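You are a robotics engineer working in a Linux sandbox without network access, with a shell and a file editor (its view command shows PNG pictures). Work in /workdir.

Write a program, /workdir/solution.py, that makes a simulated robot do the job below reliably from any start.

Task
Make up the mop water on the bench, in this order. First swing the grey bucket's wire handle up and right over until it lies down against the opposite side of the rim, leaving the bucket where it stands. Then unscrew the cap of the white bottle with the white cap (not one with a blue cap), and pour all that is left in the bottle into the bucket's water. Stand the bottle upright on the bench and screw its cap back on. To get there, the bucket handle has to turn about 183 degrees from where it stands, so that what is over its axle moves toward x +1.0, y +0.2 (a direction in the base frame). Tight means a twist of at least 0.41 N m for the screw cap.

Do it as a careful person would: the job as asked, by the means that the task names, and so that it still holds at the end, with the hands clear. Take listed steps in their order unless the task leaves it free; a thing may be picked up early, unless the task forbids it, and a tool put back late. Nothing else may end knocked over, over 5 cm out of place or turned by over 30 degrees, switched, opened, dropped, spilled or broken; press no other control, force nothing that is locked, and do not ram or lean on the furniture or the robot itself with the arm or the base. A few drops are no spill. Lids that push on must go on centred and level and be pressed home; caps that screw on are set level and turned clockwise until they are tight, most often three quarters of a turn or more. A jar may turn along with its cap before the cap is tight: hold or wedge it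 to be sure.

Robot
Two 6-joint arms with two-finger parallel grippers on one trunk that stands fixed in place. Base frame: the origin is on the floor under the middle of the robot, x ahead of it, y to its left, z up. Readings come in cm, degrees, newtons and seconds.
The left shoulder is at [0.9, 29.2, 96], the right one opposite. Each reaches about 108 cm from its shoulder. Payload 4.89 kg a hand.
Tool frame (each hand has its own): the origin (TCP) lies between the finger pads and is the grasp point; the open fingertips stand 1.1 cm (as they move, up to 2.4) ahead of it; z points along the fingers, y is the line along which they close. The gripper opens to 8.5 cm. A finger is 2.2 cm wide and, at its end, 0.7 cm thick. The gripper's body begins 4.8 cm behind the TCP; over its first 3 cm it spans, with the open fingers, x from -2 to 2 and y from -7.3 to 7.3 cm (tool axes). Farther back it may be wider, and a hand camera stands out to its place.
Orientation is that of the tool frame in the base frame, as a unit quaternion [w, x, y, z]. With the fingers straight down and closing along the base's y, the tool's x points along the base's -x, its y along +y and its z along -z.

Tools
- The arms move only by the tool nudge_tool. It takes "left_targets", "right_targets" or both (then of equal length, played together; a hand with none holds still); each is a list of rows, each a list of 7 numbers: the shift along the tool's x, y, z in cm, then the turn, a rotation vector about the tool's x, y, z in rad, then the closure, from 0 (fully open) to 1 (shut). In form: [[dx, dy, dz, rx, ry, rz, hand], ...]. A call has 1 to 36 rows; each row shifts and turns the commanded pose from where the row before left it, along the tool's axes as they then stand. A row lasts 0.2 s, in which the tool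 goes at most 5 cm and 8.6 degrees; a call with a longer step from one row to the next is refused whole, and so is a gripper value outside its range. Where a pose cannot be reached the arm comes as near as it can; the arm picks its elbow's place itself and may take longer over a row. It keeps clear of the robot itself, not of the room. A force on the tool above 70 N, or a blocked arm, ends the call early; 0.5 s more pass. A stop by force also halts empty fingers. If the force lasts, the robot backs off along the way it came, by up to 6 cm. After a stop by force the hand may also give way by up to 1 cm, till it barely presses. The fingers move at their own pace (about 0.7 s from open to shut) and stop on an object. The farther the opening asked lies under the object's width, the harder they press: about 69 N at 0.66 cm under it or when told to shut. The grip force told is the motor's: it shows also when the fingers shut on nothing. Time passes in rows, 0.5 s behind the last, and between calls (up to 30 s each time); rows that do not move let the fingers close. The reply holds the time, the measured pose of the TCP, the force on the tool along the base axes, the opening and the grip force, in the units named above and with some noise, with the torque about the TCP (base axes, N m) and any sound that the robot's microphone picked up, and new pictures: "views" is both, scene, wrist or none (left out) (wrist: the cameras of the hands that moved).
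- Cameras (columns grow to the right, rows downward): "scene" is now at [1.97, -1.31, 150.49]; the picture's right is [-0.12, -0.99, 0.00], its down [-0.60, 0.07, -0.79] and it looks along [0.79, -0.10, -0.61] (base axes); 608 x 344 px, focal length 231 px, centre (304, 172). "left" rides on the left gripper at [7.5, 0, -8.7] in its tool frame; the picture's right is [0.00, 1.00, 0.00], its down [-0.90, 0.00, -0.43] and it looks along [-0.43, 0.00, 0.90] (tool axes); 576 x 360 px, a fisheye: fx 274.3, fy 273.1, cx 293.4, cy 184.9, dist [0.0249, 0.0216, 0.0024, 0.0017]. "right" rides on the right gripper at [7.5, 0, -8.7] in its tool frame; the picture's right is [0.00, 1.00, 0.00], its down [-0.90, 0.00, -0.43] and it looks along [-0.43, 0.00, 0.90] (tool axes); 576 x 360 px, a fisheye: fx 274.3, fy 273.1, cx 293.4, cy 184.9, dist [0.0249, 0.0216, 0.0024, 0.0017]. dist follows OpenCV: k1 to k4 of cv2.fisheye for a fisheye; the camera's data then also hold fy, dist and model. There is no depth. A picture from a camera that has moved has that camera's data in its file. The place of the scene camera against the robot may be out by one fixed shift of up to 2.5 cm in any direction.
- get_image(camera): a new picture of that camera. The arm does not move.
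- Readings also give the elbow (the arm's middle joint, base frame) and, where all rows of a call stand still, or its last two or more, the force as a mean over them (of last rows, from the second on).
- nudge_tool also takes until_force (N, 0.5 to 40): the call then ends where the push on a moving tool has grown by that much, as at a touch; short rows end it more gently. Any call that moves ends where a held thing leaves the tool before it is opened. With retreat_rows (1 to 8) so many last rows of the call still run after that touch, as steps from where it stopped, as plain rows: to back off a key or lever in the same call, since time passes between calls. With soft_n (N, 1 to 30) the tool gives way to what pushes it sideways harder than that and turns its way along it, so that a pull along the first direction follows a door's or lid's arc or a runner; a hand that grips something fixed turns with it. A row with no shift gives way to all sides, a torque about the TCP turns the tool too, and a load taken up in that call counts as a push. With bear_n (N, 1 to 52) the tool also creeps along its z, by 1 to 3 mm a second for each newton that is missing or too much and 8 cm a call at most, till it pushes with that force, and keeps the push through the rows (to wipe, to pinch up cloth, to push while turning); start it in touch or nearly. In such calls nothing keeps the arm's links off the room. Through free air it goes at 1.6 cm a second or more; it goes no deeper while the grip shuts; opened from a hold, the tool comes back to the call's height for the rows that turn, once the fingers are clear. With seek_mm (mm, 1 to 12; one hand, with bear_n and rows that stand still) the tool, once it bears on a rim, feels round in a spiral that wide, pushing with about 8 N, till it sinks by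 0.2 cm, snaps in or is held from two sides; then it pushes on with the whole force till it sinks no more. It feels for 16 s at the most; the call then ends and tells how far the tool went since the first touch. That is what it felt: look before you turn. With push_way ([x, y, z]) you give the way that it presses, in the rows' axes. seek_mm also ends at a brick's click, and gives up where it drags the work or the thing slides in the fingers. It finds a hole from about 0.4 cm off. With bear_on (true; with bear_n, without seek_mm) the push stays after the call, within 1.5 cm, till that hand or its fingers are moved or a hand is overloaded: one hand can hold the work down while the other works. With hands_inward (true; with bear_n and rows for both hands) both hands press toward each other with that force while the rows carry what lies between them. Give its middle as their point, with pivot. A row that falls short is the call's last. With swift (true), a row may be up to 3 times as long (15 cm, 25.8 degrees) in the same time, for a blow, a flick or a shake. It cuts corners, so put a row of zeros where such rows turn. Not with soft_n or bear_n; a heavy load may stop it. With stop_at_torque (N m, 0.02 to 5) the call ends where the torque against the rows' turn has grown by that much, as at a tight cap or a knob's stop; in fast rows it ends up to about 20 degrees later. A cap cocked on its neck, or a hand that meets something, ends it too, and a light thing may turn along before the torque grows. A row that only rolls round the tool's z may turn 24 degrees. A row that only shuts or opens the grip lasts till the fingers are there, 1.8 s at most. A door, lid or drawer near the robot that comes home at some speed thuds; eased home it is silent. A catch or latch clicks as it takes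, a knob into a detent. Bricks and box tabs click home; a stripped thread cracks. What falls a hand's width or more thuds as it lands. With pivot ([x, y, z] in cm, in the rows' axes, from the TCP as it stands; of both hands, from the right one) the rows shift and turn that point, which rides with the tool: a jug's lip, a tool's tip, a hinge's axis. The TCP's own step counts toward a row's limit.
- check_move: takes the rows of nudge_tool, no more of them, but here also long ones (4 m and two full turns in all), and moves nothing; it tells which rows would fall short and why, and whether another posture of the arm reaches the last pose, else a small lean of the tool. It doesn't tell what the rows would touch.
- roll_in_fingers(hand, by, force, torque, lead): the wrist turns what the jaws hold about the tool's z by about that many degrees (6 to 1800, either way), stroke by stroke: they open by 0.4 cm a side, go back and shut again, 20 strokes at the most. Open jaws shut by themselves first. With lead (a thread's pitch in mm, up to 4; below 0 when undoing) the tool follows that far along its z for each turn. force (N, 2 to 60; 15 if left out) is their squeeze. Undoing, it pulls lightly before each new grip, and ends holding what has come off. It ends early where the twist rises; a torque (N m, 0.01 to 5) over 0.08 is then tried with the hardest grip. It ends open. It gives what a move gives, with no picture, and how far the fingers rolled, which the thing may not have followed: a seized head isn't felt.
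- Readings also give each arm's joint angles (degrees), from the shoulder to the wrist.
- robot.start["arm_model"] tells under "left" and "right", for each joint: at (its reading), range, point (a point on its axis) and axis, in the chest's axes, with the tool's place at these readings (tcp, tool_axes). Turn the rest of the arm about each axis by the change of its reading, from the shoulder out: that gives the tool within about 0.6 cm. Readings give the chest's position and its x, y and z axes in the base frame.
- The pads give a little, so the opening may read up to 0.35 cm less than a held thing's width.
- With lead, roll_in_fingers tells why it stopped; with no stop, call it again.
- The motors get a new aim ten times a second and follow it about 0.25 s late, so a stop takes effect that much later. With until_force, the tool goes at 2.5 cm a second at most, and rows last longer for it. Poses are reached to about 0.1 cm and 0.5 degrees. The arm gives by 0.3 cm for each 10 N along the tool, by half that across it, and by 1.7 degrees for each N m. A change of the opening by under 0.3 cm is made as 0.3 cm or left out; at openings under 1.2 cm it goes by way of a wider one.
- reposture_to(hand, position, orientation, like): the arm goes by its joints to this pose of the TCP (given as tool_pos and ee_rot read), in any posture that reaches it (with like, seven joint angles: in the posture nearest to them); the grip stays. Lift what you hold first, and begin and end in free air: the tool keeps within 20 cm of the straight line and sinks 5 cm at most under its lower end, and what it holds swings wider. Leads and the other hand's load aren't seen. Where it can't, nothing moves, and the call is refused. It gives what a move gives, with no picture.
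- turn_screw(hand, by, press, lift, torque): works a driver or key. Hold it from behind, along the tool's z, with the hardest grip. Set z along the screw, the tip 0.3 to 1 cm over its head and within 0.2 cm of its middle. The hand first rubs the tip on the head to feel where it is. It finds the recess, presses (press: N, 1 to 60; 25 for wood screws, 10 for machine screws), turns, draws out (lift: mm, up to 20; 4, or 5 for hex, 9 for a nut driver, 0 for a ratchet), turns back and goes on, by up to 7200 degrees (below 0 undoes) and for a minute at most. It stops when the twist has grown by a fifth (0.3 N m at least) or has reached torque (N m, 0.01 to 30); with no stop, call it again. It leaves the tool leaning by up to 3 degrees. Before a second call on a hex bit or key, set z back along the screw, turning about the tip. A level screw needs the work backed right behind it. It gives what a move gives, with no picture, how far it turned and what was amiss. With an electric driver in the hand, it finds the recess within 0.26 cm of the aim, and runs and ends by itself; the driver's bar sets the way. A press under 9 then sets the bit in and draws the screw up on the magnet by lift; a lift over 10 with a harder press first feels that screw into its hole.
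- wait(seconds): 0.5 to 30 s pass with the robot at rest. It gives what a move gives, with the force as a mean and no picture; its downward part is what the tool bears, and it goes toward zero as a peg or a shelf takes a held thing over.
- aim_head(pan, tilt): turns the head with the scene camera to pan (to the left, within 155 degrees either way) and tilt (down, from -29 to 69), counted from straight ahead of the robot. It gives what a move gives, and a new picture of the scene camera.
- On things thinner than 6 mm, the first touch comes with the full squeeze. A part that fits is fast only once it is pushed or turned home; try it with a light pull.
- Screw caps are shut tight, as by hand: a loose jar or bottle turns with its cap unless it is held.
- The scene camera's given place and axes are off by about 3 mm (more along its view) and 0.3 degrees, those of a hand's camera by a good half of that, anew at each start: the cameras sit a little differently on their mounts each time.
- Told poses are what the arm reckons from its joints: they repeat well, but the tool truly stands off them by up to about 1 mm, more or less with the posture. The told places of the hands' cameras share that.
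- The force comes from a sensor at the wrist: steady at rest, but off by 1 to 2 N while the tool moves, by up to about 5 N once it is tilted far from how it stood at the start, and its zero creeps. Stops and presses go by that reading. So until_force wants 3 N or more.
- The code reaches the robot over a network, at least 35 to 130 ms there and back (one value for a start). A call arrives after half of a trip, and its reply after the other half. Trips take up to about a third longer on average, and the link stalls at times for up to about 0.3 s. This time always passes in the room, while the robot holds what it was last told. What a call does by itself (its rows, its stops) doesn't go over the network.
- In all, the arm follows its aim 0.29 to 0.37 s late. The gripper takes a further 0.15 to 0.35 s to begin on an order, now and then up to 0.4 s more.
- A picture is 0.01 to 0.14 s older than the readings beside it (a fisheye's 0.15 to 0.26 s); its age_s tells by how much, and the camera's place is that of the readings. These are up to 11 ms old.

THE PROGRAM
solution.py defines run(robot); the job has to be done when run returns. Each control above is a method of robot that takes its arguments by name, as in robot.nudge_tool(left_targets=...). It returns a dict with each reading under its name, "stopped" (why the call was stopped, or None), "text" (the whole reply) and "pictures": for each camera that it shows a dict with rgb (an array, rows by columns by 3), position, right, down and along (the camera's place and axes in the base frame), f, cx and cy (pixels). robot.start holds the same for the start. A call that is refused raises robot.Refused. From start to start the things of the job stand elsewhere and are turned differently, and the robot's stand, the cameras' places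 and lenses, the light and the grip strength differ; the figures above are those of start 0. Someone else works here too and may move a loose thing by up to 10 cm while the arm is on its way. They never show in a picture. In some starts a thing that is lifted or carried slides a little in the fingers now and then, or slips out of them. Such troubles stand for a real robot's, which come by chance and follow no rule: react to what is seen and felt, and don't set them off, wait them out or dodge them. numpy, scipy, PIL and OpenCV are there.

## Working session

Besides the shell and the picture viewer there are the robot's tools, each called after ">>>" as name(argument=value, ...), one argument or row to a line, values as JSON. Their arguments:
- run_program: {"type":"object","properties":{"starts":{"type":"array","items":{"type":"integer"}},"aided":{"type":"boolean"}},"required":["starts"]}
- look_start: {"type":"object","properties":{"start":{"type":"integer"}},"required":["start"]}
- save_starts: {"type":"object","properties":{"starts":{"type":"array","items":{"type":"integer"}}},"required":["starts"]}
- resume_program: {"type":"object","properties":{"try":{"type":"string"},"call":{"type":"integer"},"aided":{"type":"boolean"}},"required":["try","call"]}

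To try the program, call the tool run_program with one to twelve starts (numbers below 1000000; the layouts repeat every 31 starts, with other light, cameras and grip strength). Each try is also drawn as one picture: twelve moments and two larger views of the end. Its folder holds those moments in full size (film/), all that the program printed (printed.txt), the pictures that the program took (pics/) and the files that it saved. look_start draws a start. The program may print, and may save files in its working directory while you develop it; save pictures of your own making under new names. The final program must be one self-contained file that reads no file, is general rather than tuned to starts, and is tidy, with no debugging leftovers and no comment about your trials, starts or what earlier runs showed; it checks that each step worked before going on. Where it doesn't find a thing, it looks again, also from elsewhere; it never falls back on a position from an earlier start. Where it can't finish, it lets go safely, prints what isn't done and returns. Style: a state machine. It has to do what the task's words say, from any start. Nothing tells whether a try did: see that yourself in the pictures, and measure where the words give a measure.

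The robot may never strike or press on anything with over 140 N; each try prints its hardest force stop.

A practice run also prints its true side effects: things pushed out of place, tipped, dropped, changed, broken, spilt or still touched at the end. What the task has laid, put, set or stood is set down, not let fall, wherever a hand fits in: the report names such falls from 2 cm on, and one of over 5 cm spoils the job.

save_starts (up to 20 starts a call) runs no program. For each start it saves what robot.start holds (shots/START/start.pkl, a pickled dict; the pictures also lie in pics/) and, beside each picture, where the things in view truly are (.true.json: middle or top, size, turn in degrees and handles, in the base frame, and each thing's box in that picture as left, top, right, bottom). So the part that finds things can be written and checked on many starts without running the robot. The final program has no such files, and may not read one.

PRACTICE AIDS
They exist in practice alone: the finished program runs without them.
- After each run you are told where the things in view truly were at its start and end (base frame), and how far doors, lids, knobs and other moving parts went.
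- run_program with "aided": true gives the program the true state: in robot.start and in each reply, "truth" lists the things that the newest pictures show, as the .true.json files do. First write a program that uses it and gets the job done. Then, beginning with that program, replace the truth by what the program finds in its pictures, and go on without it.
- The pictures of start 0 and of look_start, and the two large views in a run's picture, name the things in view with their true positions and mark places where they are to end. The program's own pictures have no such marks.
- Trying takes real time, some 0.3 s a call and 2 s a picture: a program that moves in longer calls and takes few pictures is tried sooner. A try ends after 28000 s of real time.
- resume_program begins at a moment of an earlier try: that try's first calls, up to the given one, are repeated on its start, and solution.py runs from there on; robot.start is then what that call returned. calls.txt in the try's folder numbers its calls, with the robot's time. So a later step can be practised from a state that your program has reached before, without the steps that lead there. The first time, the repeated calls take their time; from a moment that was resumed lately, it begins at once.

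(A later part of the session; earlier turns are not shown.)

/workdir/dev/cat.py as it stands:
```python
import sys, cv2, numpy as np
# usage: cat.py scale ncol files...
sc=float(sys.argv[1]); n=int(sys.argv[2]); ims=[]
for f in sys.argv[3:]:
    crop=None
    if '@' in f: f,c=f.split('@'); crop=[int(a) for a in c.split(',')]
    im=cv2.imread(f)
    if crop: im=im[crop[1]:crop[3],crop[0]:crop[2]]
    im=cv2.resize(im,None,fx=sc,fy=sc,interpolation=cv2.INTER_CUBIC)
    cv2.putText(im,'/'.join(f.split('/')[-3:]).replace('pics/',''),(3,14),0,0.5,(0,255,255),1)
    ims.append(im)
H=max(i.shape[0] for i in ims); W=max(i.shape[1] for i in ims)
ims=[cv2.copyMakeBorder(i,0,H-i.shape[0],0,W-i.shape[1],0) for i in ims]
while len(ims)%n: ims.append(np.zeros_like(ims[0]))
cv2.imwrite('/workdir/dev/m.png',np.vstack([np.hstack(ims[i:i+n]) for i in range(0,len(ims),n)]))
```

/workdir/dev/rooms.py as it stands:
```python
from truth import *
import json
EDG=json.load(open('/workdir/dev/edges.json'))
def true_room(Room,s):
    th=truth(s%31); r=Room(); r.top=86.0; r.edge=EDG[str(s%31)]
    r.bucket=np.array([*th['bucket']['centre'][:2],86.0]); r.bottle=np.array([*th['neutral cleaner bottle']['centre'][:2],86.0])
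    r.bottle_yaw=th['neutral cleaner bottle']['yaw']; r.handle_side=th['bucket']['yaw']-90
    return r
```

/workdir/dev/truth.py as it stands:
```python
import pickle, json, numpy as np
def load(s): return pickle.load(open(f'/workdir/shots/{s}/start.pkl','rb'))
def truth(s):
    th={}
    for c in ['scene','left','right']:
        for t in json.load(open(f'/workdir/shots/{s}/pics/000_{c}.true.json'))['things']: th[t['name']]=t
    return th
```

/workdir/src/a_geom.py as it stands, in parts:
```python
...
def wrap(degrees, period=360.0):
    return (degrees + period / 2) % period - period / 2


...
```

View /workdir/start0/pics/000_scene.png

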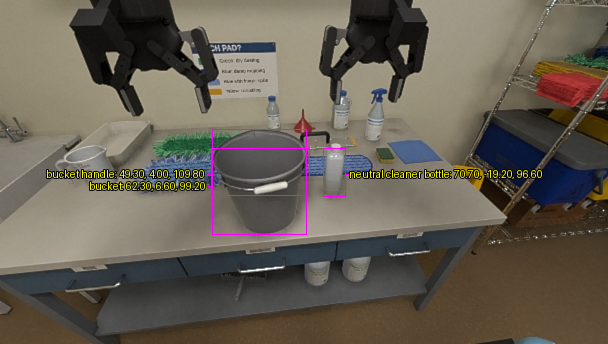

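```bash
cd /workdir; cat runs/009_start1/printed.txt | cut -c1-260 | grep -v get_image | head -80; cat dev/summ.py dev/edges.py dev/k3.py; cat shots/0/pics/000_right.true.json | head -c 3000
```

```text
start [56.0, -15.9, 96.6] -151.0 0 cap [56.0, -15.9, 106.6] -104.0 0
   #2 nudge_tool  t=234.2 Lx1 p=[55.98, -15.93, 107.89] F=[0.8, -0.2, 0.1] T=[0.05, 0.1, 0.02] w=4.6 g=0.1 q=[39, 38, 0, 48, 86, 90, -143]
   #3 nudge_tool  t=239.3 Lx22 p=[55.91, -15.99, 107.62] F=[1.1, 0.0, 0.2] T=[0.02, 0.15, 0.02] w=4.6 g=0.1 q=[39, 38, 0, 49, 87, 90, 7]
   #4 nudge_tool  t=243.0 Lx15 p=[55.92, -15.98, 107.6] F=[0.6, -0.2, -0.1] T=[0.05, 0.06, 0.01] w=4.6 g=0.0 q=[39, 38, 0, 48, 86, 90, 107]
   #5 nudge_tool  t=243.9 Lx1 p=[55.92, -15.97, 107.83] F=[0.7, -0.2, 0.2] T=[0.04, 0.1, 0.01] w=4.6 g=0.1 q=[39, 38, 0, 48, 86, 90, 107]
   #6 nudge_tool  t=245.4 Lx1 p=[55.92, -16.03, 107.83] F=[2.4, -1.1, 0.3] T=[0.05, 0.11, -0.02] w=3.4 g=60.6 q=[39, 38, 0, 48, 86, 90, 107]
   #7 wait {'seconds': 0.5} t=246.5 Lx0 p=[55.92, -16.03, 107.83] F=[2.1, -1.3, 0.1] T=[0.04, 0.06, -0.02] w=3.4 g=60.5 q=[39, 38, 0, 48, 86, 90, 107] Rx0 p=[55.84, -16.0, 99.05] F=[-0.1, 6.0, -2.2] T=[0.21, -0.47, -0.55] w=6.72 g=59.8 q=[1, 4, 0, 134, 48, -62
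regrip [56.0, -15.9, 96.6] -150.0 0 cap [56.0, -15.9, 106.6] -103.0 0
   #9 nudge_tool  t=247.7 Lx2 p=[55.9, -16.04, 107.83] F=[2.2, -1.1, 0.1] T=[0.03, 0.12, 0.52] w=3.4 g=61.0 q=[39, 38, 0, 48, 86, 90, 104]
   #10 wait {'seconds': 0.5} t=248.8 Lx0 p=[55.92, -16.04, 107.83] F=[2.1, -1.1, -0.1] T=[0.01, 0.12, 0.51] w=3.4 g=60.5 q=[39, 38, 0, 48, 86, 90, 104] Rx0 p=[55.84, -16.02, 99.05] F=[0.2, 5.2, -1.8] T=[0.13, -0.42, -0.98] w=6.72 g=59.8 q=[2, 4, 0, 134, 48, -6
turn 4 [56.0, -15.9, 96.6] -151.0 0 cap [56.0, -15.9, 106.6] -106.0 0
   #12 nudge_tool  t=249.9 Lx2 p=[55.94, -16.06, 107.82] F=[1.0, -0.2, -0.1] T=[-0.03, 0.1, 0.64] w=3.4 g=60.8 q=[39, 38, 0, 48, 86, 90, 100]
   #13 wait {'seconds': 0.5} t=251.0 Lx0 p=[55.94, -16.05, 107.82] F=[0.8, -0.4, -0.1] T=[0.01, 0.08, 0.64] w=3.4 g=61.1 q=[39, 38, 0, 48, 86, 90, 100] Rx0 p=[55.86, -16.04, 99.04] F=[1.2, 4.5, -1.9] T=[0.16, -0.39, -1.08] w=6.72 g=59.9 q=[2, 4, 0, 134, 48, -6
turn 8 [56.0, -15.9, 96.6] -151.0 0 cap [56.0, -15.9, 106.6] -109.0 0
   #15 nudge_tool  t=252.2 Lx2 p=[55.91, -16.05, 107.82] F=[1.1, -0.5, 0.3] T=[0.0, 0.09, 0.75] w=3.4 g=60.9 q=[39, 38, 0, 48, 86, 90, 96]
   #16 wait {'seconds': 0.5} t=253.2 Lx0 p=[55.91, -16.05, 107.82] F=[1.3, -0.6, 0.3] T=[0.01, 0.12, 0.73] w=3.4 g=60.3 q=[39, 38, 0, 48, 86, 90, 96] Rx0 p=[55.85, -16.04, 99.04] F=[0.9, 5.0, -1.7] T=[0.15, -0.39, -1.22] w=6.72 g=59.9 q=[2, 4, 0, 134, 48, -64,
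turn 12 [56.0, -15.9, 96.6] -151.0 0 cap [56.0, -15.9, 106.6] -113.0 0
   #18 nudge_tool  t=254.4 Lx2 p=[55.93, -16.05, 107.81] F=[0.9, -0.6, -0.1] T=[0.03, 0.14, 0.77] w=3.4 g=60.7 q=[39, 38, 0, 48, 86, 90, 92]
   #19 wait {'seconds': 0.5} t=255.5 Lx0 p=[55.92, -16.05, 107.81] F=[1.1, -0.4, 0.0] T=[0.02, 0.15, 0.78] w=3.4 g=60.7 q=[39, 38, 0, 48, 86, 90, 92] Rx0 p=[55.86, -16.05, 99.04] F=[1.6, 4.7, -2.0] T=[0.16, -0.39, -1.25] w=6.72 g=59.5 q=[2, 4, 0, 134, 48, -64,
turn 16 [56.0, -15.9, 96.6] -152.0 0 cap [56.0, -15.9, 106.6] -117.0 0
   #21 nudge_tool  t=256.7 Lx2 p=[55.93, -16.06, 107.8] F=[0.4, -0.6, 0.1] T=[0.01, 0.08, 0.97] w=3.4 g=60.4 q=[39, 38, 0, 48, 86, 90, 89]
   #22 wait {'seconds': 0.5} t=257.7 Lx0 p=[55.93, -16.05, 107.8] F=[0.4, -0.7, 0.1] T=[0.03, 0.08, 0.96] w=3.4 g=60.9 q=[39, 38, 0, 48, 86, 90, 89] Rx0 p=[55.86, -16.05, 99.04] F=[1.9, 5.2, -1.9] T=[0.15, -0.35, -1.49] w=6.72 g=59.5 q=[2, 4, 0, 134, 48, -64, 
turn 20 [56.1, -15.9, 96.6] -152.0 0 cap [56.0, -15.9, 106.6] -121.0 0
   #24 nudge_tool  t=258.9 Lx2 p=[55.91, -16.03, 107.81] F=[1.3, -2.0, 0.2] T=[-0.06, 0.05, 1.66] w=3.4 g=60.8 q=[39, 38, 0, 48, 86, 90, 86]
   #25 wait {'seconds': 0.5} t=260.0 Lx0 p=[55.91, -16.05, 107.81] F=[1.0, -1.8, -0.1] T=[-0.05, 0.03, 1.66] w=3.4 g=61.1 q=[39, 38, 0, 48, 86, 90, 86] Rx0 p=[55.84, -16.09, 99.06] F=[1.4, 6.4, -1.6] T=[0.12, -0.4, -2.2] w=6.72 g=59.4 q=[3, 4, 0, 134, 48, -66,
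turn 24 [56.0, -16.0, 96.6] -153.0 0 cap [56.0, -16.0, 106.6] -122.0 0
   #27 nudge_tool  t=261.2 Lx2 p=[55.95, -16.02, 107.8] F=[1.5, 0.0, 0.0] T=[-0.02, 0.1, 1.55] w=3.4 g=60.1 q=[39, 38, 0, 48, 86, 90, 82]
   #28 wait {'seconds': 0.5} t=262.2 Lx0 p=[55.95, -16.03, 107.8] F=[1.6, 0.2, 0.3] T=[-0.03, 0.1, 1.51] w=3.4 g=61.3 q=[39, 38, 0, 48, 86, 90, 82] Rx0 p=[55.82, -16.11, 99.05] F=[0.6, 4.7, -2.1] T=[0.21, -0.4, -2.11] w=6.72 g=60.0 q=[3, 4, 0, 134, 48, -66, 0]
turn 28 [56.0, -16.0, 96.6] -153.0 0 cap [56.0, -16.0, 106.6] -122.0 0
   #30 nudge_tool  t=263.4 Lx2 p=[55.93, -16.0, 107.8] F=[2.2, -0.3, -0.1] T=[0.0, 0.14, 1.42] w=3.36 g=60.7 q=[39, 38, 0, 48, 86, 90, 77]
   #31 wait {'seconds': 0.5} t=264.5 Lx0 p=[55.94, -16.0, 107.81] F=[1.9, -0.1, 0.1] T=[0.0, 0.14, 1.4] w=3.36 g=60.4 q=[39, 38, 0, 48, 86, 90, 77] Rx0 p=[55.81, -16.1, 99.06] F=[0.3, 5.1, -2.1] T=[0.21, -0.46, -1.93] w=6.72 g=59.5 q=[3, 4, 0, 134, 48, -66, 0]
turn 32 [56.0, -16.0, 96.6] -153.0 0 cap [56.0, -16.0, 106.6] -122.0 0
   #33 nudge_tool  t=265.6 Lx2 p=[55.94, -15.99, 107.8] F=[1.4, -0.5, 0.0] T=[-0.01, 0.14, 1.37] w=3.31 g=60.8 q=[39, 38, 0, 48, 86, 90, 73]
   #34 wait {'seconds': 0.5} t=266.7 Lx0 p=[55.93, -16.0, 107.81] F=[1.7, -0.7, 0.0] T=[0.02, 0.16, 1.34] w=3.31 g=61.5 q=[39, 38, 0, 48, 86, 90, 73] Rx0 p=[55.83, -16.09, 99.06] F=[0.8, 4.9, -2.0] T=[0.19, -0.46, -1.85] w=6.72 g=59.3 q=[3, 4, 0, 134, 48, -66,
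turn 36 [56.0, -16.0, 96.6] -153.0 0 cap [56.0, -16.0, 106.6] -122.0 0
   #36 nudge_tool  t=267.9 Lx2 p=[55.95, -16.01, 107.8] F=[1.1, -1.6, 0.2] T=[0.04, 0.14, 1.68] w=3.31 g=60.6 q=[39, 38, 0, 48, 86, 90, 70]
   #37 wait {'seconds': 0.5} t=268.9 Lx0 p=[55.95, -16.01, 107.8] F=[1.1, -1.7, -0.1] T=[0.07, 0.16, 1.68] w=3.31 g=61.1 q=[39, 38, 0, 48, 86, 90, 70] Rx0 p=[55.85, -16.1, 99.05] F=[2.0, 5.6, -2.2] T=[0.15, -0.4, -2.2] w=6.72 g=59.4 q=[3, 4, 0, 134, 48, -66, 0
turn 40 [56.0, -16.0, 96.6] -153.0 0 cap [56.0, -16.0, 106.6] -123.0 0
   #39 nudge_tool  t=270.1 Lx2 p=[55.87, -16.03, 107.8] F=[0.2, -1.6, -0.4] T=[-0.04, 0.15, 1.95] w=3.36 g=60.6 q=[39, 38, 0, 49, 87, 90, 66]
   #40 wait {'seconds': 0.5} t=271.3 Lx0 p=[55.88, -16.03, 107.8] F=[0.3, -1.4, -0.3] T=[-0.04, 0.15, 1.92] w=3.36 g=60.9 q=[39, 38, 0, 49, 87, 90, 66] Rx0 p=[55.84, -16.1, 99.05] F=[2.2, 6.0, -1.7] T=[0.11, -0.38, -2.41] w=6.72 g=59.1 q=[4, 4, 0, 134, 48, -67
turn 44 [56.0, -16.0, 96.6] -154.0 0 cap [56.0, -16.0, 106.6] -123.0 0
   #42 nudge_tool  t=272.4 Lx2 p=[55.87, -16.03, 107.82] F=[-0.7, -2.7, 0.4] T=[-0.01, 0.11, 1.76] w=3.4 g=60.6 q=[39, 38, 0, 49, 87, 90, 62]
   #43 wait {'seconds': 0.5} t=273.5 Lx0 p=[55.87, -16.03, 107.82] F=[-0.6, -2.7, 0.4] T=[-0.03, 0.1, 1.75] w=3.4 g=60.2 q=[39, 38, 0, 49, 87, 90, 62] Rx0 p=[55.88, -16.08, 99.06] F=[2.9, 6.7, -1.8] T=[0.1, -0.32, -2.23] w=6.72 g=59.2 q=[3, 4, 0, 134, 48, -67,
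turn 48 [56.1, -16.0, 96.6] -153.0 0 cap [56.1, -16.0, 106.6] -123.0 0
   #45 nudge_tool  t=274.7 Lx2 p=[55.85, -16.02, 107.81] F=[-2.1, -0.9, 0.2] T=[-0.06, 0.13, 1.61] w=3.4 g=60.7 q=[39, 38, 0, 48, 86, 90, 58]
   #46 wait {'seconds': 0.5} t=275.8 Lx0 p=[55.87, -16.03, 107.81] F=[-1.9, -1.3, 0.1] T=[-0.03, 0.13, 1.6] w=3.4 g=60.9 q=[39, 38, 0, 48, 86, 90, 58] Rx0 p=[55.92, -16.07, 99.04] F=[3.8, 5.6, -1.8] T=[0.14, -0.28, -2.12] w=6.72 g=59.5 q=[3, 4, 0, 134, 48, -66
turn 52 [56.1, -16.0, 96.6] -153.0 0 cap [56.1, -16.0, 106.6] -122.0 0
   #48 nudge_tool  t=276.9 Lx2 p=[55.89, -16.05, 107.79] F=[-1.8, -0.2, 0.1] T=[-0.01, 0.23, 1.55] w=3.36 g=60.6 q=[39, 38, 0, 48, 86, 90, 53]
   #49 wait {'seconds': 0.5} t=278.0 Lx0 p=[55.87, -16.04, 107.81] F=[-0.9, 0.0, -0.2] T=[0.0, 0.21, 1.5] w=3.36 g=60.6 q=[39, 38, 0, 48, 86, 90, 53] Rx0 p=[55.9, -16.08, 99.05] F=[3.6, 4.5, -0.6] T=[0.22, -0.32, -1.98] w=6.72 g=59.8 q=[3, 4, 0, 134, 48, -66, 
turn 56 [56.1, -16.0, 96.6] -153.0 0 cap [56.1, -16.0, 106.6] -122.0 0
   #51 nudge_tool  t=279.2 Lx2 p=[55.9, -16.02, 107.8] F=[-1.7, 0.2, -0.2] T=[0.08, 0.22, 1.49] w=3.36 g=61.0 q=[39, 38, 0, 48, 86, 90, 49]
   #52 wait {'seconds': 0.5} t=280.2 Lx0 p=[55.9, -16.02, 107.79] F=[-1.6, 0.5, -0.1] T=[0.07, 0.23, 1.44] w=3.36 g=60.6 q=[39, 38, 0, 48, 86, 90, 49] Rx0 p=[55.91, -16.09, 99.06] F=[4.0, 3.9, -0.5] T=[0.26, -0.35, -1.96] w=6.72 g=59.9 q=[3, 4, 0, 134, 48, -66
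turn 60 [56.1, -16.0, 96.6] -153.0 0 cap [56.1, -16.0, 106.6] -122.0 0
   #54 nudge_tool  t=282.3 Lx2 p=[55.87, -16.01, 107.79] F=[0.3, -0.1, -0.4] T=[-0.01, 0.24, 1.64] w=3.36 g=60.3 q=[39, 38, 0, 48, 86, 90, 46]
   #55 wait {'seconds': 0.5} t=283.4 Lx0 p=[55.87, -16.01, 107.79] F=[0.5, -0.1, -0.1] T=[-0.01, 0.25, 1.64] w=3.36 g=61.0 q=[39, 38, 0, 48, 86, 90, 46] Rx0 p=[55.86, -16.1, 99.07] F=[2.0, 4.9, 0.1] T=[0.19, -0.45, -2.17] w=6.72 g=59.5 q=[3, 4, 0, 134, 48, -66
turn 64 [56.0, -16.0, 96.6] -153.0 0 cap [56.0, -16.0, 106.6] -123.0 0
   #57 nudge_tool  t=284.6 Lx2 p=[55.92, -16.0, 107.81] F=[-0.5, -0.5, 0.0] T=[0.07, 0.26, 1.84] w=3.36 g=60.5 q=[39, 38, 0, 48, 86, 90, 42]
   #58 wait {'seconds': 0.5} t=285.6 Lx0 p=[55.92, -16.0, 107.8] F=[-0.4, -0.5, 0.0] T=[0.08, 0.25, 1.8] w=3.36 g=60.4 q=[39, 38, 0, 48, 86, 90, 42] Rx0 p=[55.87, -16.13, 99.09] F=[2.9, 4.5, 0.6] T=[0.16, -0.37, -2.3] w=6.72 g=59.6 q=[3, 4, 0, 134, 48, -67, 0]
turn 68 [56.1, -16.0, 96.7] -154.0 0 cap [56.1, -16.0, 106.7] -123.0 0
   #60 nudge_tool  t=286.8 Lx2 p=[55.92, -15.98, 107.79] F=[0.0, -0.7, 0.3] T=[0.05, 0.13, 1.87] w=3.36 g=60.9 q=[39, 38, 0, 48, 86, 90, 38]
   #61 wait {'seconds': 0.5} t=287.9 Lx0 p=[55.91, -15.98, 107.79] F=[0.5, -0.8, 0.0] T=[0.05, 0.13, 1.79] w=3.36 g=61.0 q=[39, 38, 0, 48, 86, 90, 38] Rx0 p=[55.82, -16.12, 99.09] F=[1.6, 5.0, 0.5] T=[0.17, -0.5, -2.3] w=6.72 g=59.2 q=[3, 4, 0, 134, 48, -67, 0
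turn 72 [56.0, -16.0, 96.7] -154.0 0 cap [56.0, -16.0, 106.7] -123.0 0
   #63 nudge_tool  t=289.1 Lx2 p=[55.92, -15.98, 107.79] F=[0.6, -0.5, 0.1] T=[0.09, 0.12, 1.78] w=3.4 g=61.0 q=[39, 38, 0, 48, 86, 90, 34]
   #64 wait {'seconds': 0.5} t=290.1 Lx0 p=[55.92, -15.98, 107.78] F=[0.9, -0.4, 0.1] T=[0.06, 0.14, 1.76] w=3.4 g=60.6 q=[39, 38, 0, 48, 86, 90, 34] Rx0 p=[55.82, -16.12, 99.1] F=[1.6, 4.6, 1.0] T=[0.17, -0.5, -2.2] w=6.72 g=58.9 q=[3, 4, 0, 134, 48, -67, 0]
turn 76 [56.0, -16.0, 96.7] -154.0 0 cap [56.0, -16.0, 106.7] -123.0 0
   #66 nudge_tool  t=291.3 Lx2 p=[55.91, -16.01, 107.77] F=[1.0, 0.4, 0.2] T=[0.09, 0.14, 1.72] w=3.4 g=60.7 q=[39, 38, 0, 48, 86, 90, 30]
   #67 wait {'seconds': 0.5} t=292.4 Lx0 p=[55.91, -16.01, 107.77] F=[1.1, 0.5, 0.4] T=[0.08, 0.14, 1.68] w=3.4 g=60.8 q=[39, 38, 0, 48, 86, 90, 30] Rx0 p=[55.82, -16.14, 99.11] F=[1.5, 3.9, 1.4] T=[0.23, -0.47, -2.16] w=6.72 g=59.8 q=[3, 4, 0, 134, 48, -66, 0
turn 80 [56.0, -16.0, 96.7] -153.0 0 cap [56.0, -16.0, 106.7] -123.0 0
   #69 nudge_tool  t=294.4 Lx2 p=[55.91, -15.98, 107.81] F=[2.9, -0.2, -0.5] T=[0.07, 0.05, 1.48] w=3.36 g=60.9 q=[39, 38, 0, 48, 86, 90, 26]
   #70 wait {'seconds': 0.5} t=295.5 Lx0 p=[55.9, -15.98, 107.82] F=[3.2, -0.3, -0.6] T=[0.1, 0.12, 1.45] w=3.36 g=60.8 q=[39, 38, 0, 48, 86, 90, 26] Rx0 p=[55.8, -16.1, 99.17] F=[-0.3, 4.5, 3.2] T=[0.24, -0.58, -1.98] w=6.72 g=59.5 q=[3, 4, 0, 134, 49, -66, 0
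turn 84 [56.0, -16.0, 96.7] -153.0 0 cap [55.9, -16.0, 106.7] -122.0 0
   #72 nudge_tool  t=296.7 Lx2 p=[55.88, -16.02, 107.81] F=[1.8, 0.9, -0.7] T=[0.06, 0.13, 1.46] w=3.36 g=60.3 q=[39, 38, 0, 48, 86, 90, 21]
   #73 wait {'seconds': 0.5} t=297.7 Lx0 p=[55.88, -16.02, 107.81] F=[1.8, 1.3, -0.4] T=[0.02, 0.14, 1.44] w=3.36 g=61.0 q=[39, 38, 0, 48, 86, 90, 21] Rx0 p=[55.84, -16.13, 99.18] F=[0.4, 3.3, 3.4] T=[0.28, -0.49, -1.93] w=6.72 g=59.6 q=[3, 4, 0, 134, 49, -66,
turn 88 [56.0, -16.0, 96.7] -153.0 0 cap [56.0, -16.0, 106.7] -122.0 0
   #75 nudge_tool  t=298.9 Lx2 p=[55.86, -16.03, 107.81] F=[0.6, 2.1, -0.1] T=[0.1, 0.22, 1.62] w=3.31 g=60.2 q=[39, 38, 0, 48, 86, 90, 18]
   #76 wait {'seconds': 0.5} t=300.0 Lx0 p=[55.86, -16.03, 107.81] F=[0.3, 2.1, -0.2] T=[0.13, 0.19, 1.61] w=3.31 g=60.9 q=[39, 38, 0, 48, 86, 90, 18] Rx0 p=[55.89, -16.15, 99.2] F=[1.8, 2.5, 3.1] T=[0.29, -0.47, -2.15] w=6.72 g=59.5 q=[3, 4, 0, 134, 49, -66, 
turn 92 [56.1, -16.1, 96.7] -153.0 0 cap [56.0, -16.1, 106.7] -123.0 0
   #78 nudge_tool  t=301.3 Lx2 p=[55.91, -16.02, 107.82] F=[0.8, 1.7, -0.5] T=[0.09, 0.07, 1.94] w=3.36 g=60.9 q=[39, 38, 0, 48, 86, 90, 14]
   #79 wait {'seconds': 0.5} t=302.3 Lx0 p=[55.92, -16.02, 107.82] F=[0.4, 0.6, -0.4] T=[0.12, 0.07, 1.93] w=3.36 g=60.4 q=[39, 38, 0, 48, 86, 90, 14] Rx0 p=[55.87, -16.15, 99.2] F=[1.7, 3.5, 3.6] T=[0.2, -0.4, -2.42] w=6.72 g=59.2 q=[4, 4, 0, 134, 48, -67, 0]
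turn 96 [56.1, -16.1, 96.7] -154.0 0 cap [56.0, -16.1, 106.7] -123.0 0
import pickle, json, numpy as np, cv2, glob, os
from PIL import Image
S=sorted(int(os.path.basename(p)) for p in glob.glob('shots/*'))
for s in S:
    d=pickle.load(open(f'shots/{s}/start.pkl','rb'))
    th={}
    for c in ['scene','left','right']:
        for t in json.load(open(f'shots/{s}/pics/000_{c}.true.json'))['things']: th[t['name']]=t
    b=th.get('bucket');h=th.get('bucket handle');o=th.get('neutral cleaner bottle')
    print(s,'B',b['centre'],b['size'],b['yaw'],b['foot_top_z'],'H',h['handles'],h['axis'],h['pivot'][2],h['now'],h['shut_open'],'O',o['centre'],o['size'],o['foot_top_z'], [k for k in th if k not in('bucket','bucket handle','neutral cleaner bottle')],d['chest position'],d['head pan, tilt'])
from cam import *
from truth import *
import json
E={}
for s in range(31):
    d=load(s); pic=d['pictures']['right']
    xs=np.arange(35,70,0.1); ys=np.arange(-60,-10,1.0)
    P=np.stack(np.broadcast_arrays(xs[:,None],ys[None,:],86.0),-1)
    uv=project(pic,P).astype(np.float32)
    g=cv2.remap(pic['rgb'].astype(np.float32).mean(2),uv[...,0],uv[...,1],1)
    prof=np.median(g,1); dd=prof[6:]-prof[:-6]; i=np.argmax(dd)
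    E[s]=round((xs[i+3]+0.8-1.3)/5)*5+1.3
    print(s,round(xs[i+3],1),E[s],end=' | ')
json.dump(E,open('edges.json','w'))
exec(open('/workdir/src/a_geom.py').read())
from rooms import *
import itertools,sys
d=load(1)
arms={h:Arm(d,h) for h in ('left','right')}
def fork(room,angle,lean,skew,roll,opening,lift,depth=1.2):
    u=heading(room.handle_side); a=np.cross(UP,u)
    way=lambda deg:np.cos(np.radians(deg))*u+np.sin(np.radians(deg))*UP
    s=np.radians(skew); n=way(lean+90)
    z=-(np.cos(s)*way(lean)+np.sin(s)*a); y=roll*n
    p=room.axle+HANDLE_RADIUS*way(angle)+((depth-HALF_FINGER*abs(np.sin(s)))/np.cos(s)-fingertip(opening))*z+lift*n
    return pose(p,np.column_stack([np.cross(y,z),y,z]))
np.set_printoptions(linewidth=200,suppress=True)
for s in [0,15]:
  room=true_room(Room,s)
  for h in arms:
    for roll in (1,-1):
      print(s,h,roll)
      for t,lean,w,l in [(-3,45,8.5,3.4),(45,67,2.4,0),(90,90,2.4,0),(135,113,2.4,0),(183,135,8.5,-3.4)]:
        o=''
        for sk in range(-75,76,15):
            T=fork(room,t,lean,sk,roll,w,l)[None]
            q=arms[h].inverse(T,1); e=arms[h].ease(q); c=room.clearance(arms[h].hull(q,w,fingers=False))
            o+='      ---      |' if np.isnan(q).any() else f'{e:4.0f} {c:5.1f} {q[0,5]:4.0f}|'
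        print(f'{t:4d}',o)
{"time_s": 0.0, "things": [{"name": "bucket handle", "centre": [49.3, 4.0, 109.8], "handles": [[48.0, 3.7, 109.7]], "moves": "turns", "axis": [0.2, -0.98, 0.0], "pivot": [62.3, 6.6, 110.5], "now": 93.0, "shut_open": [93.0, -93.0], "box": [322, 182, 473, 278]}, {"name": "neutral cleaner bottle", "centre": [70.7, -19.2, 96.6], "size": [6.8, 6.8, 21.2], "yaw": 169.0, "tilt": 0, "foot_top_z": [86.0, 107.2], "box": [248, 216, 284, 286]}, {"name": "bucket", "centre": [62.3, 6.6, 99.2], "size": [28.0, 27.6, 26.5], "yaw": -79.0, "tilt": 0, "foot_top_z": [86.0, 112.5], "box": [323, 162, 475, 324]}]}
```

```bash
cd /workdir; python3 dev/cat.py 1 3 shots/0/pics/000_left.png shots/0/pics/000_right.png shots/0/pics/000_scene.png shots/8/pics/000_left.png shots/8/pics/000_right.png shots/8/pics/000_scene.png shots/27/pics/000_left.png shots/27/pics/000_right.png shots/27/pics/000_scene.png; ls runs/*/pics | head -150 | tr '\n' ' '; cat > dev/lay.py <<'E'
exec(open('/workdir/src/a_geom.py').read())
from rooms import *
for s in range(31):
    r=true_room(Room,s); print(s,'edge',r.edge,'bucket',r.bucket[:2],round(wrap(r.handle_side)),'bottle',r.bottle[:2],round(wrap(r.bottle_yaw-20,90)+20),'dist',round(np.linalg.norm(r.bucket-r.bottle),1))
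E
cd dev; python3 lay.py
```

```text
runs/003_start1/pics: 000_left.json 000_left.png 000_right.json 000_right.png 000_scene.json 000_scene.png 001_left.json 001_left.png 001_scene.json 001_scene.png 003_right.json 003_right.png 005_right.json 005_right.png 007_right.json 007_right.png 007_scene.json 007_scene.png 008_right.json 008_right.png 010_right.json 010_right.png 011_right.json 011_right.png 014_right.json 014_right.png 014_scene.json 014_scene.png 015_scene.json 015_scene.png  runs/004_start1/pics: 000_left.json 000_left.png 000_right.json 000_right.png 000_scene.json 000_scene.png  runs/005_start1/pics: 000_left.json 000_left.png 000_right.json 000_right.png 000_scene.json 000_scene.png 004_left.json 004_left.png 006_left.json 006_left.png 007_scene.json 007_scene.png 009_left.json 009_left.png 011_left.json 011_left.png 014_left.json 014_left.png 016_left.json 016_left.png 019_left.json 019_left.png 021_left.json 021_left.png 022_scene.json 022_scene.png 024_left.json 024_left.png 025_scene.json 025_scene.png 027_left.json 027_left.png  runs/006_start1/pics: 000_left.json 000_left.png 000_right.json 000_right.png 000_scene.json 000_scene.png 004_right.json 004_right.png 005_scene.json 005_scene.png 007_right.json 007_right.png 009_right.json 009_right.png 012_right.json 012_right.png 014_right.json 014_right.png 018_right.json 018_right.png 021_right.json 021_right.png 031_right.json 031_right.png 032_scene.json 032_scene.png 036_left.json 036_left.png 037_right.json 037_right.png 038_scene.json 038_scene.png 040_left.json 040_left.png 041_right.json 041_right.png 045_left.json 045_left.png 048_left.json 048_left.png 049_right.json 049_right.png 050_scene.json 050_scene.png  runs/007_start1/pics: 051_left.json 051_left.png 052_right.json 052_right.png 054_left.json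 054_left.png 055_right.json 055_right.png 065_right.json 065_right.png 066_scene.json 066_scene.png 071_right.json 071_right.png 072_scene.json 072_scene.png 076_right.json 076_right.png 077_scene.json 077_scene.png 081_right.json 081_right.png 082_scene.json 082_scene.png 086_right.json 086_right.png 087_scene.json 087_scene.png 091_right.json 0 edge 47.4 bucket [62.3  6.6] -169 bottle [ 70.7 -19.2] -11 dist 27.1
1 edge 47.4 bucket [66. 15.] -90 bottle [ 67.4 -20.1] 13 dist 35.1
2 edge 47.4 bucket [63. 23.] -110 bottle [ 71. -25.] 10 dist 48.7
3 edge 47.4 bucket [62.1  9.8] -84 bottle [ 66.9 -36.1] -25 dist 46.2
4 edge 47.4 bucket [66. 15.] -90 bottle [ 74.6 -26.6] 54 dist 42.5
5 edge 47.4 bucket [66. 15.] -90 bottle [ 64.5 -31.7] 31 dist 46.7
6 edge 52.4 bucket [71. 20.] -90 bottle [ 75.2 -15.1] 25 dist 35.4
7 edge 42.4 bucket [56.4 10.2] -94 bottle [ 58.1 -29.5] -11 dist 39.7
8 edge 52.4 bucket [69.8 -3.6] -98 bottle [ 73.3 -37.4] 49 dist 34.0
9 edge 52.4 bucket [69.5 22.1] -101 bottle [ 79.2 -27.9] 8 dist 50.9
10 edge 42.4 bucket [61. 15.] -90 bottle [ 56.2 -25.3] 8 dist 40.6
11 edge 47.4 bucket [64.1 22.3] -93 bottle [ 74.3 -28.1] 62 dist 51.4
12 edge 47.4 bucket [62.3 12.7] -112 bottle [ 64.1 -21.5] 56 dist 34.2
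13 edge 42.4 bucket [56.3 22.3] -165 bottle [ 60.6 -28.2] 53 dist 50.7
14 edge 47.4 bucket [66. 15.] -90 bottle [ 60.3 -18.8] -15 dist 34.3
15 edge 47.4 bucket [62.3 18.7] -13 bottle [ 55.  -28.9] 20 dist 48.2
16 edge 52.4 bucket [67.6  3.9] -156 bottle [ 65.3 -23.6] 54 dist 27.6
17 edge 52.4 bucket [69.2 17.1] -81 bottle [ 70.2 -25.1] 60 dist 42.2
18 edge 42.4 bucket [61. 20.] -90 bottle [ 58.3 -16. ] -9 dist 36.1
19 edge 47.4 bucket [63.1 21.6] -82 bottle [ 70.1 -22.7] 11 dist 44.8
20 edge 42.4 bucket [61. 10.] -90 bottle [ 68.6 -39.2] 34 dist 49.8
21 edge 52.4 bucket [71. 20.] -90 bottle [ 69.6 -29.8] 51 dist 49.8
22 edge 47.4 bucket [63.6  8. ] -78 bottle [ 69.8 -32.9] 38 dist 41.4
23 edge 47.4 bucket [64.3 15.6] -88 bottle [ 64.3 -16.7] 30 dist 32.3
24 edge 47.4 bucket [61.5 22. ] -107 bottle [ 63.4 -25.5] 31 dist 47.5
25 edge 47.4 bucket [61.   8.1] -172 bottle [ 63.8 -39.1] 61 dist 47.3
26 edge 42.4 bucket [57.9 17.8] -110 bottle [ 64.9 -29.7] 45 dist 48.0
27 edge 47.4 bucket [63.2  4.5] -89 bottle [ 64.4 -17.8] 36 dist 22.3
28 edge 47.4 bucket [66. 15.] -90 bottle [ 74.9 -32.1] 59 dist 47.9
29 edge 52.4 bucket [66.8 22.4] -81 bottle [ 79.6 -17. ] 43 dist 41.4
30 edge 47.4 bucket [60.6 22.6] -92 bottle [ 58.  -16.2] -17 dist 38.9
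```

View /workdir/dev/m.png

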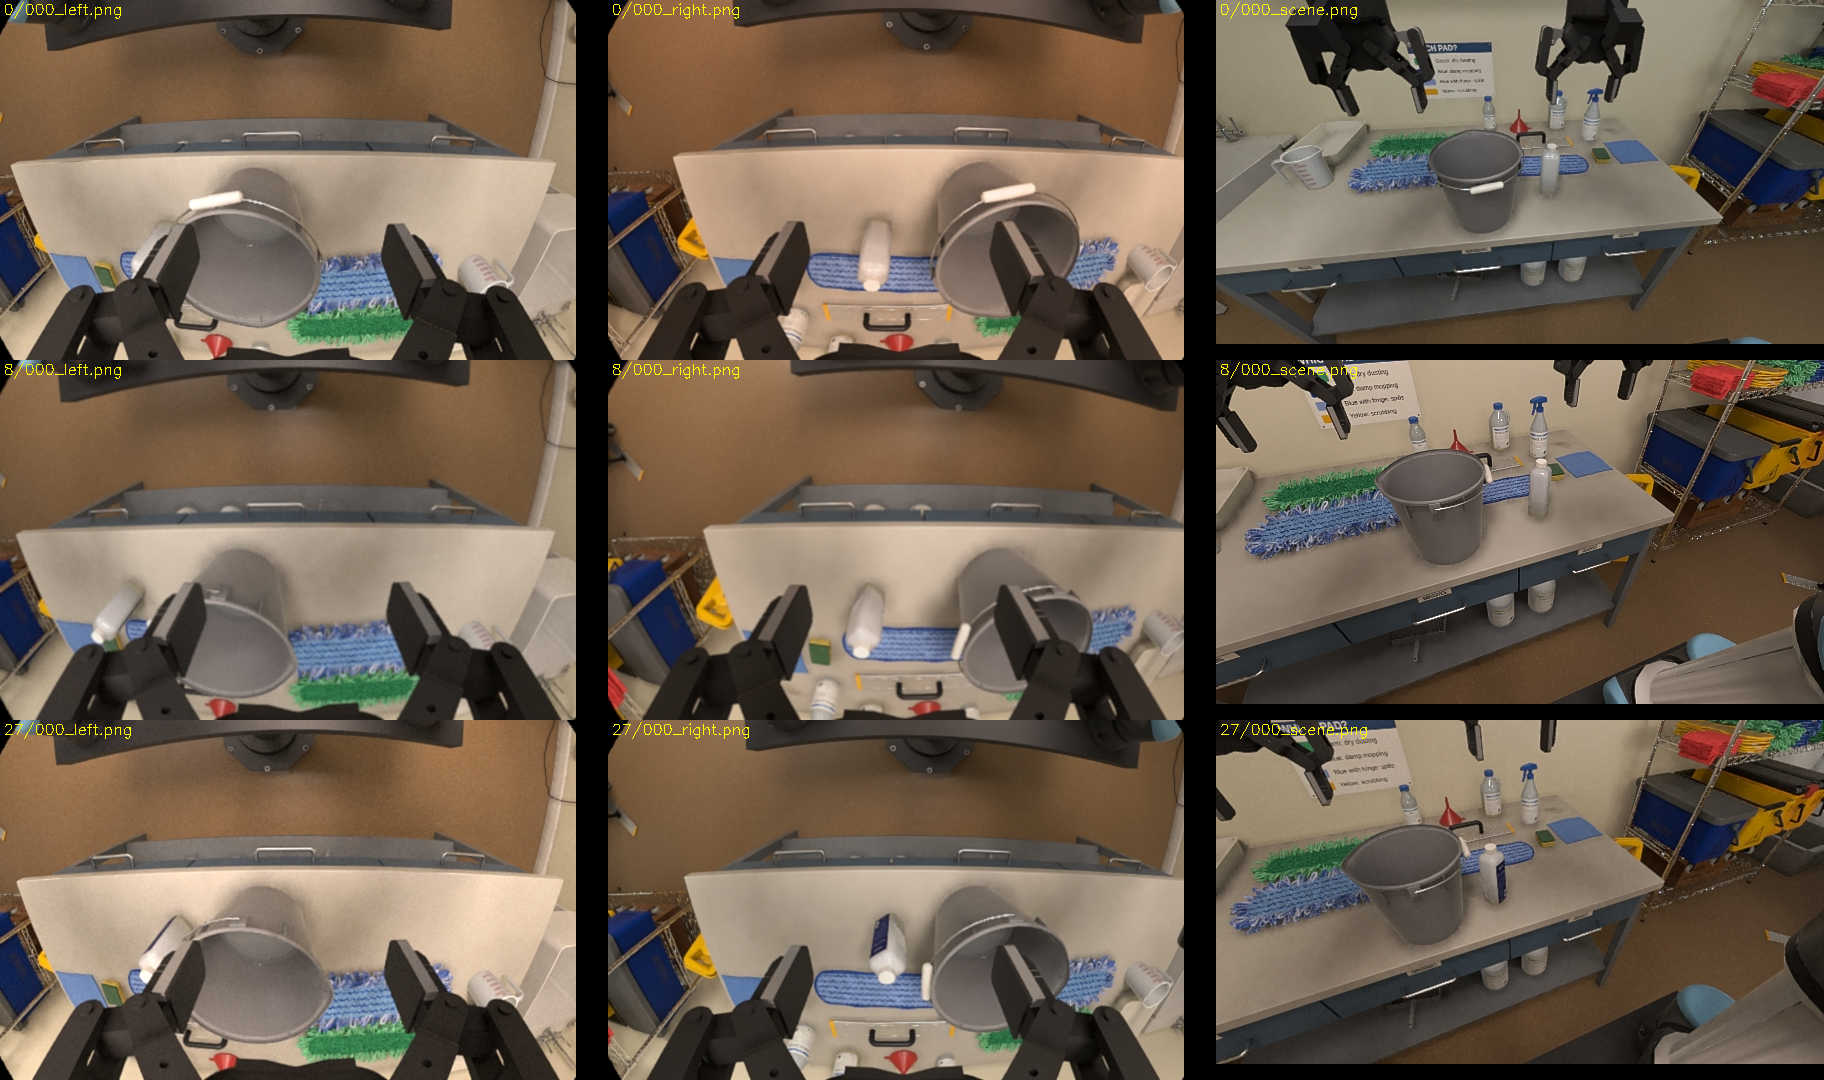

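```bash
cd /workdir; P=runs/006_start1/pics; python3 dev/cat.py 1 3 $P/004_right.png $P/007_right.png $P/009_right.png $P/012_right.png $P/014_right.png $P/036_left.png $P/045_left.png runs/007_start1/pics/054_left.png runs/007_start1/pics/055_right.png; ls runs/008_start1/pics | grep png | tr '\n' ' '
```

```text
129_left.png 130_right.png 136_left.png 137_right.png 143_left.png 144_right.png 151_left.png 152_right.png 158_left.png 159_right.png 166_left.png 167_right.png 174_left.png 175_right.png 177_right.png 179_right.png 181_right.png 183_right.png 185_right.png 188_right.png 190_right.png 192_right.png 194_right.png 196_right.png 198_right.png 200_right.png 
```

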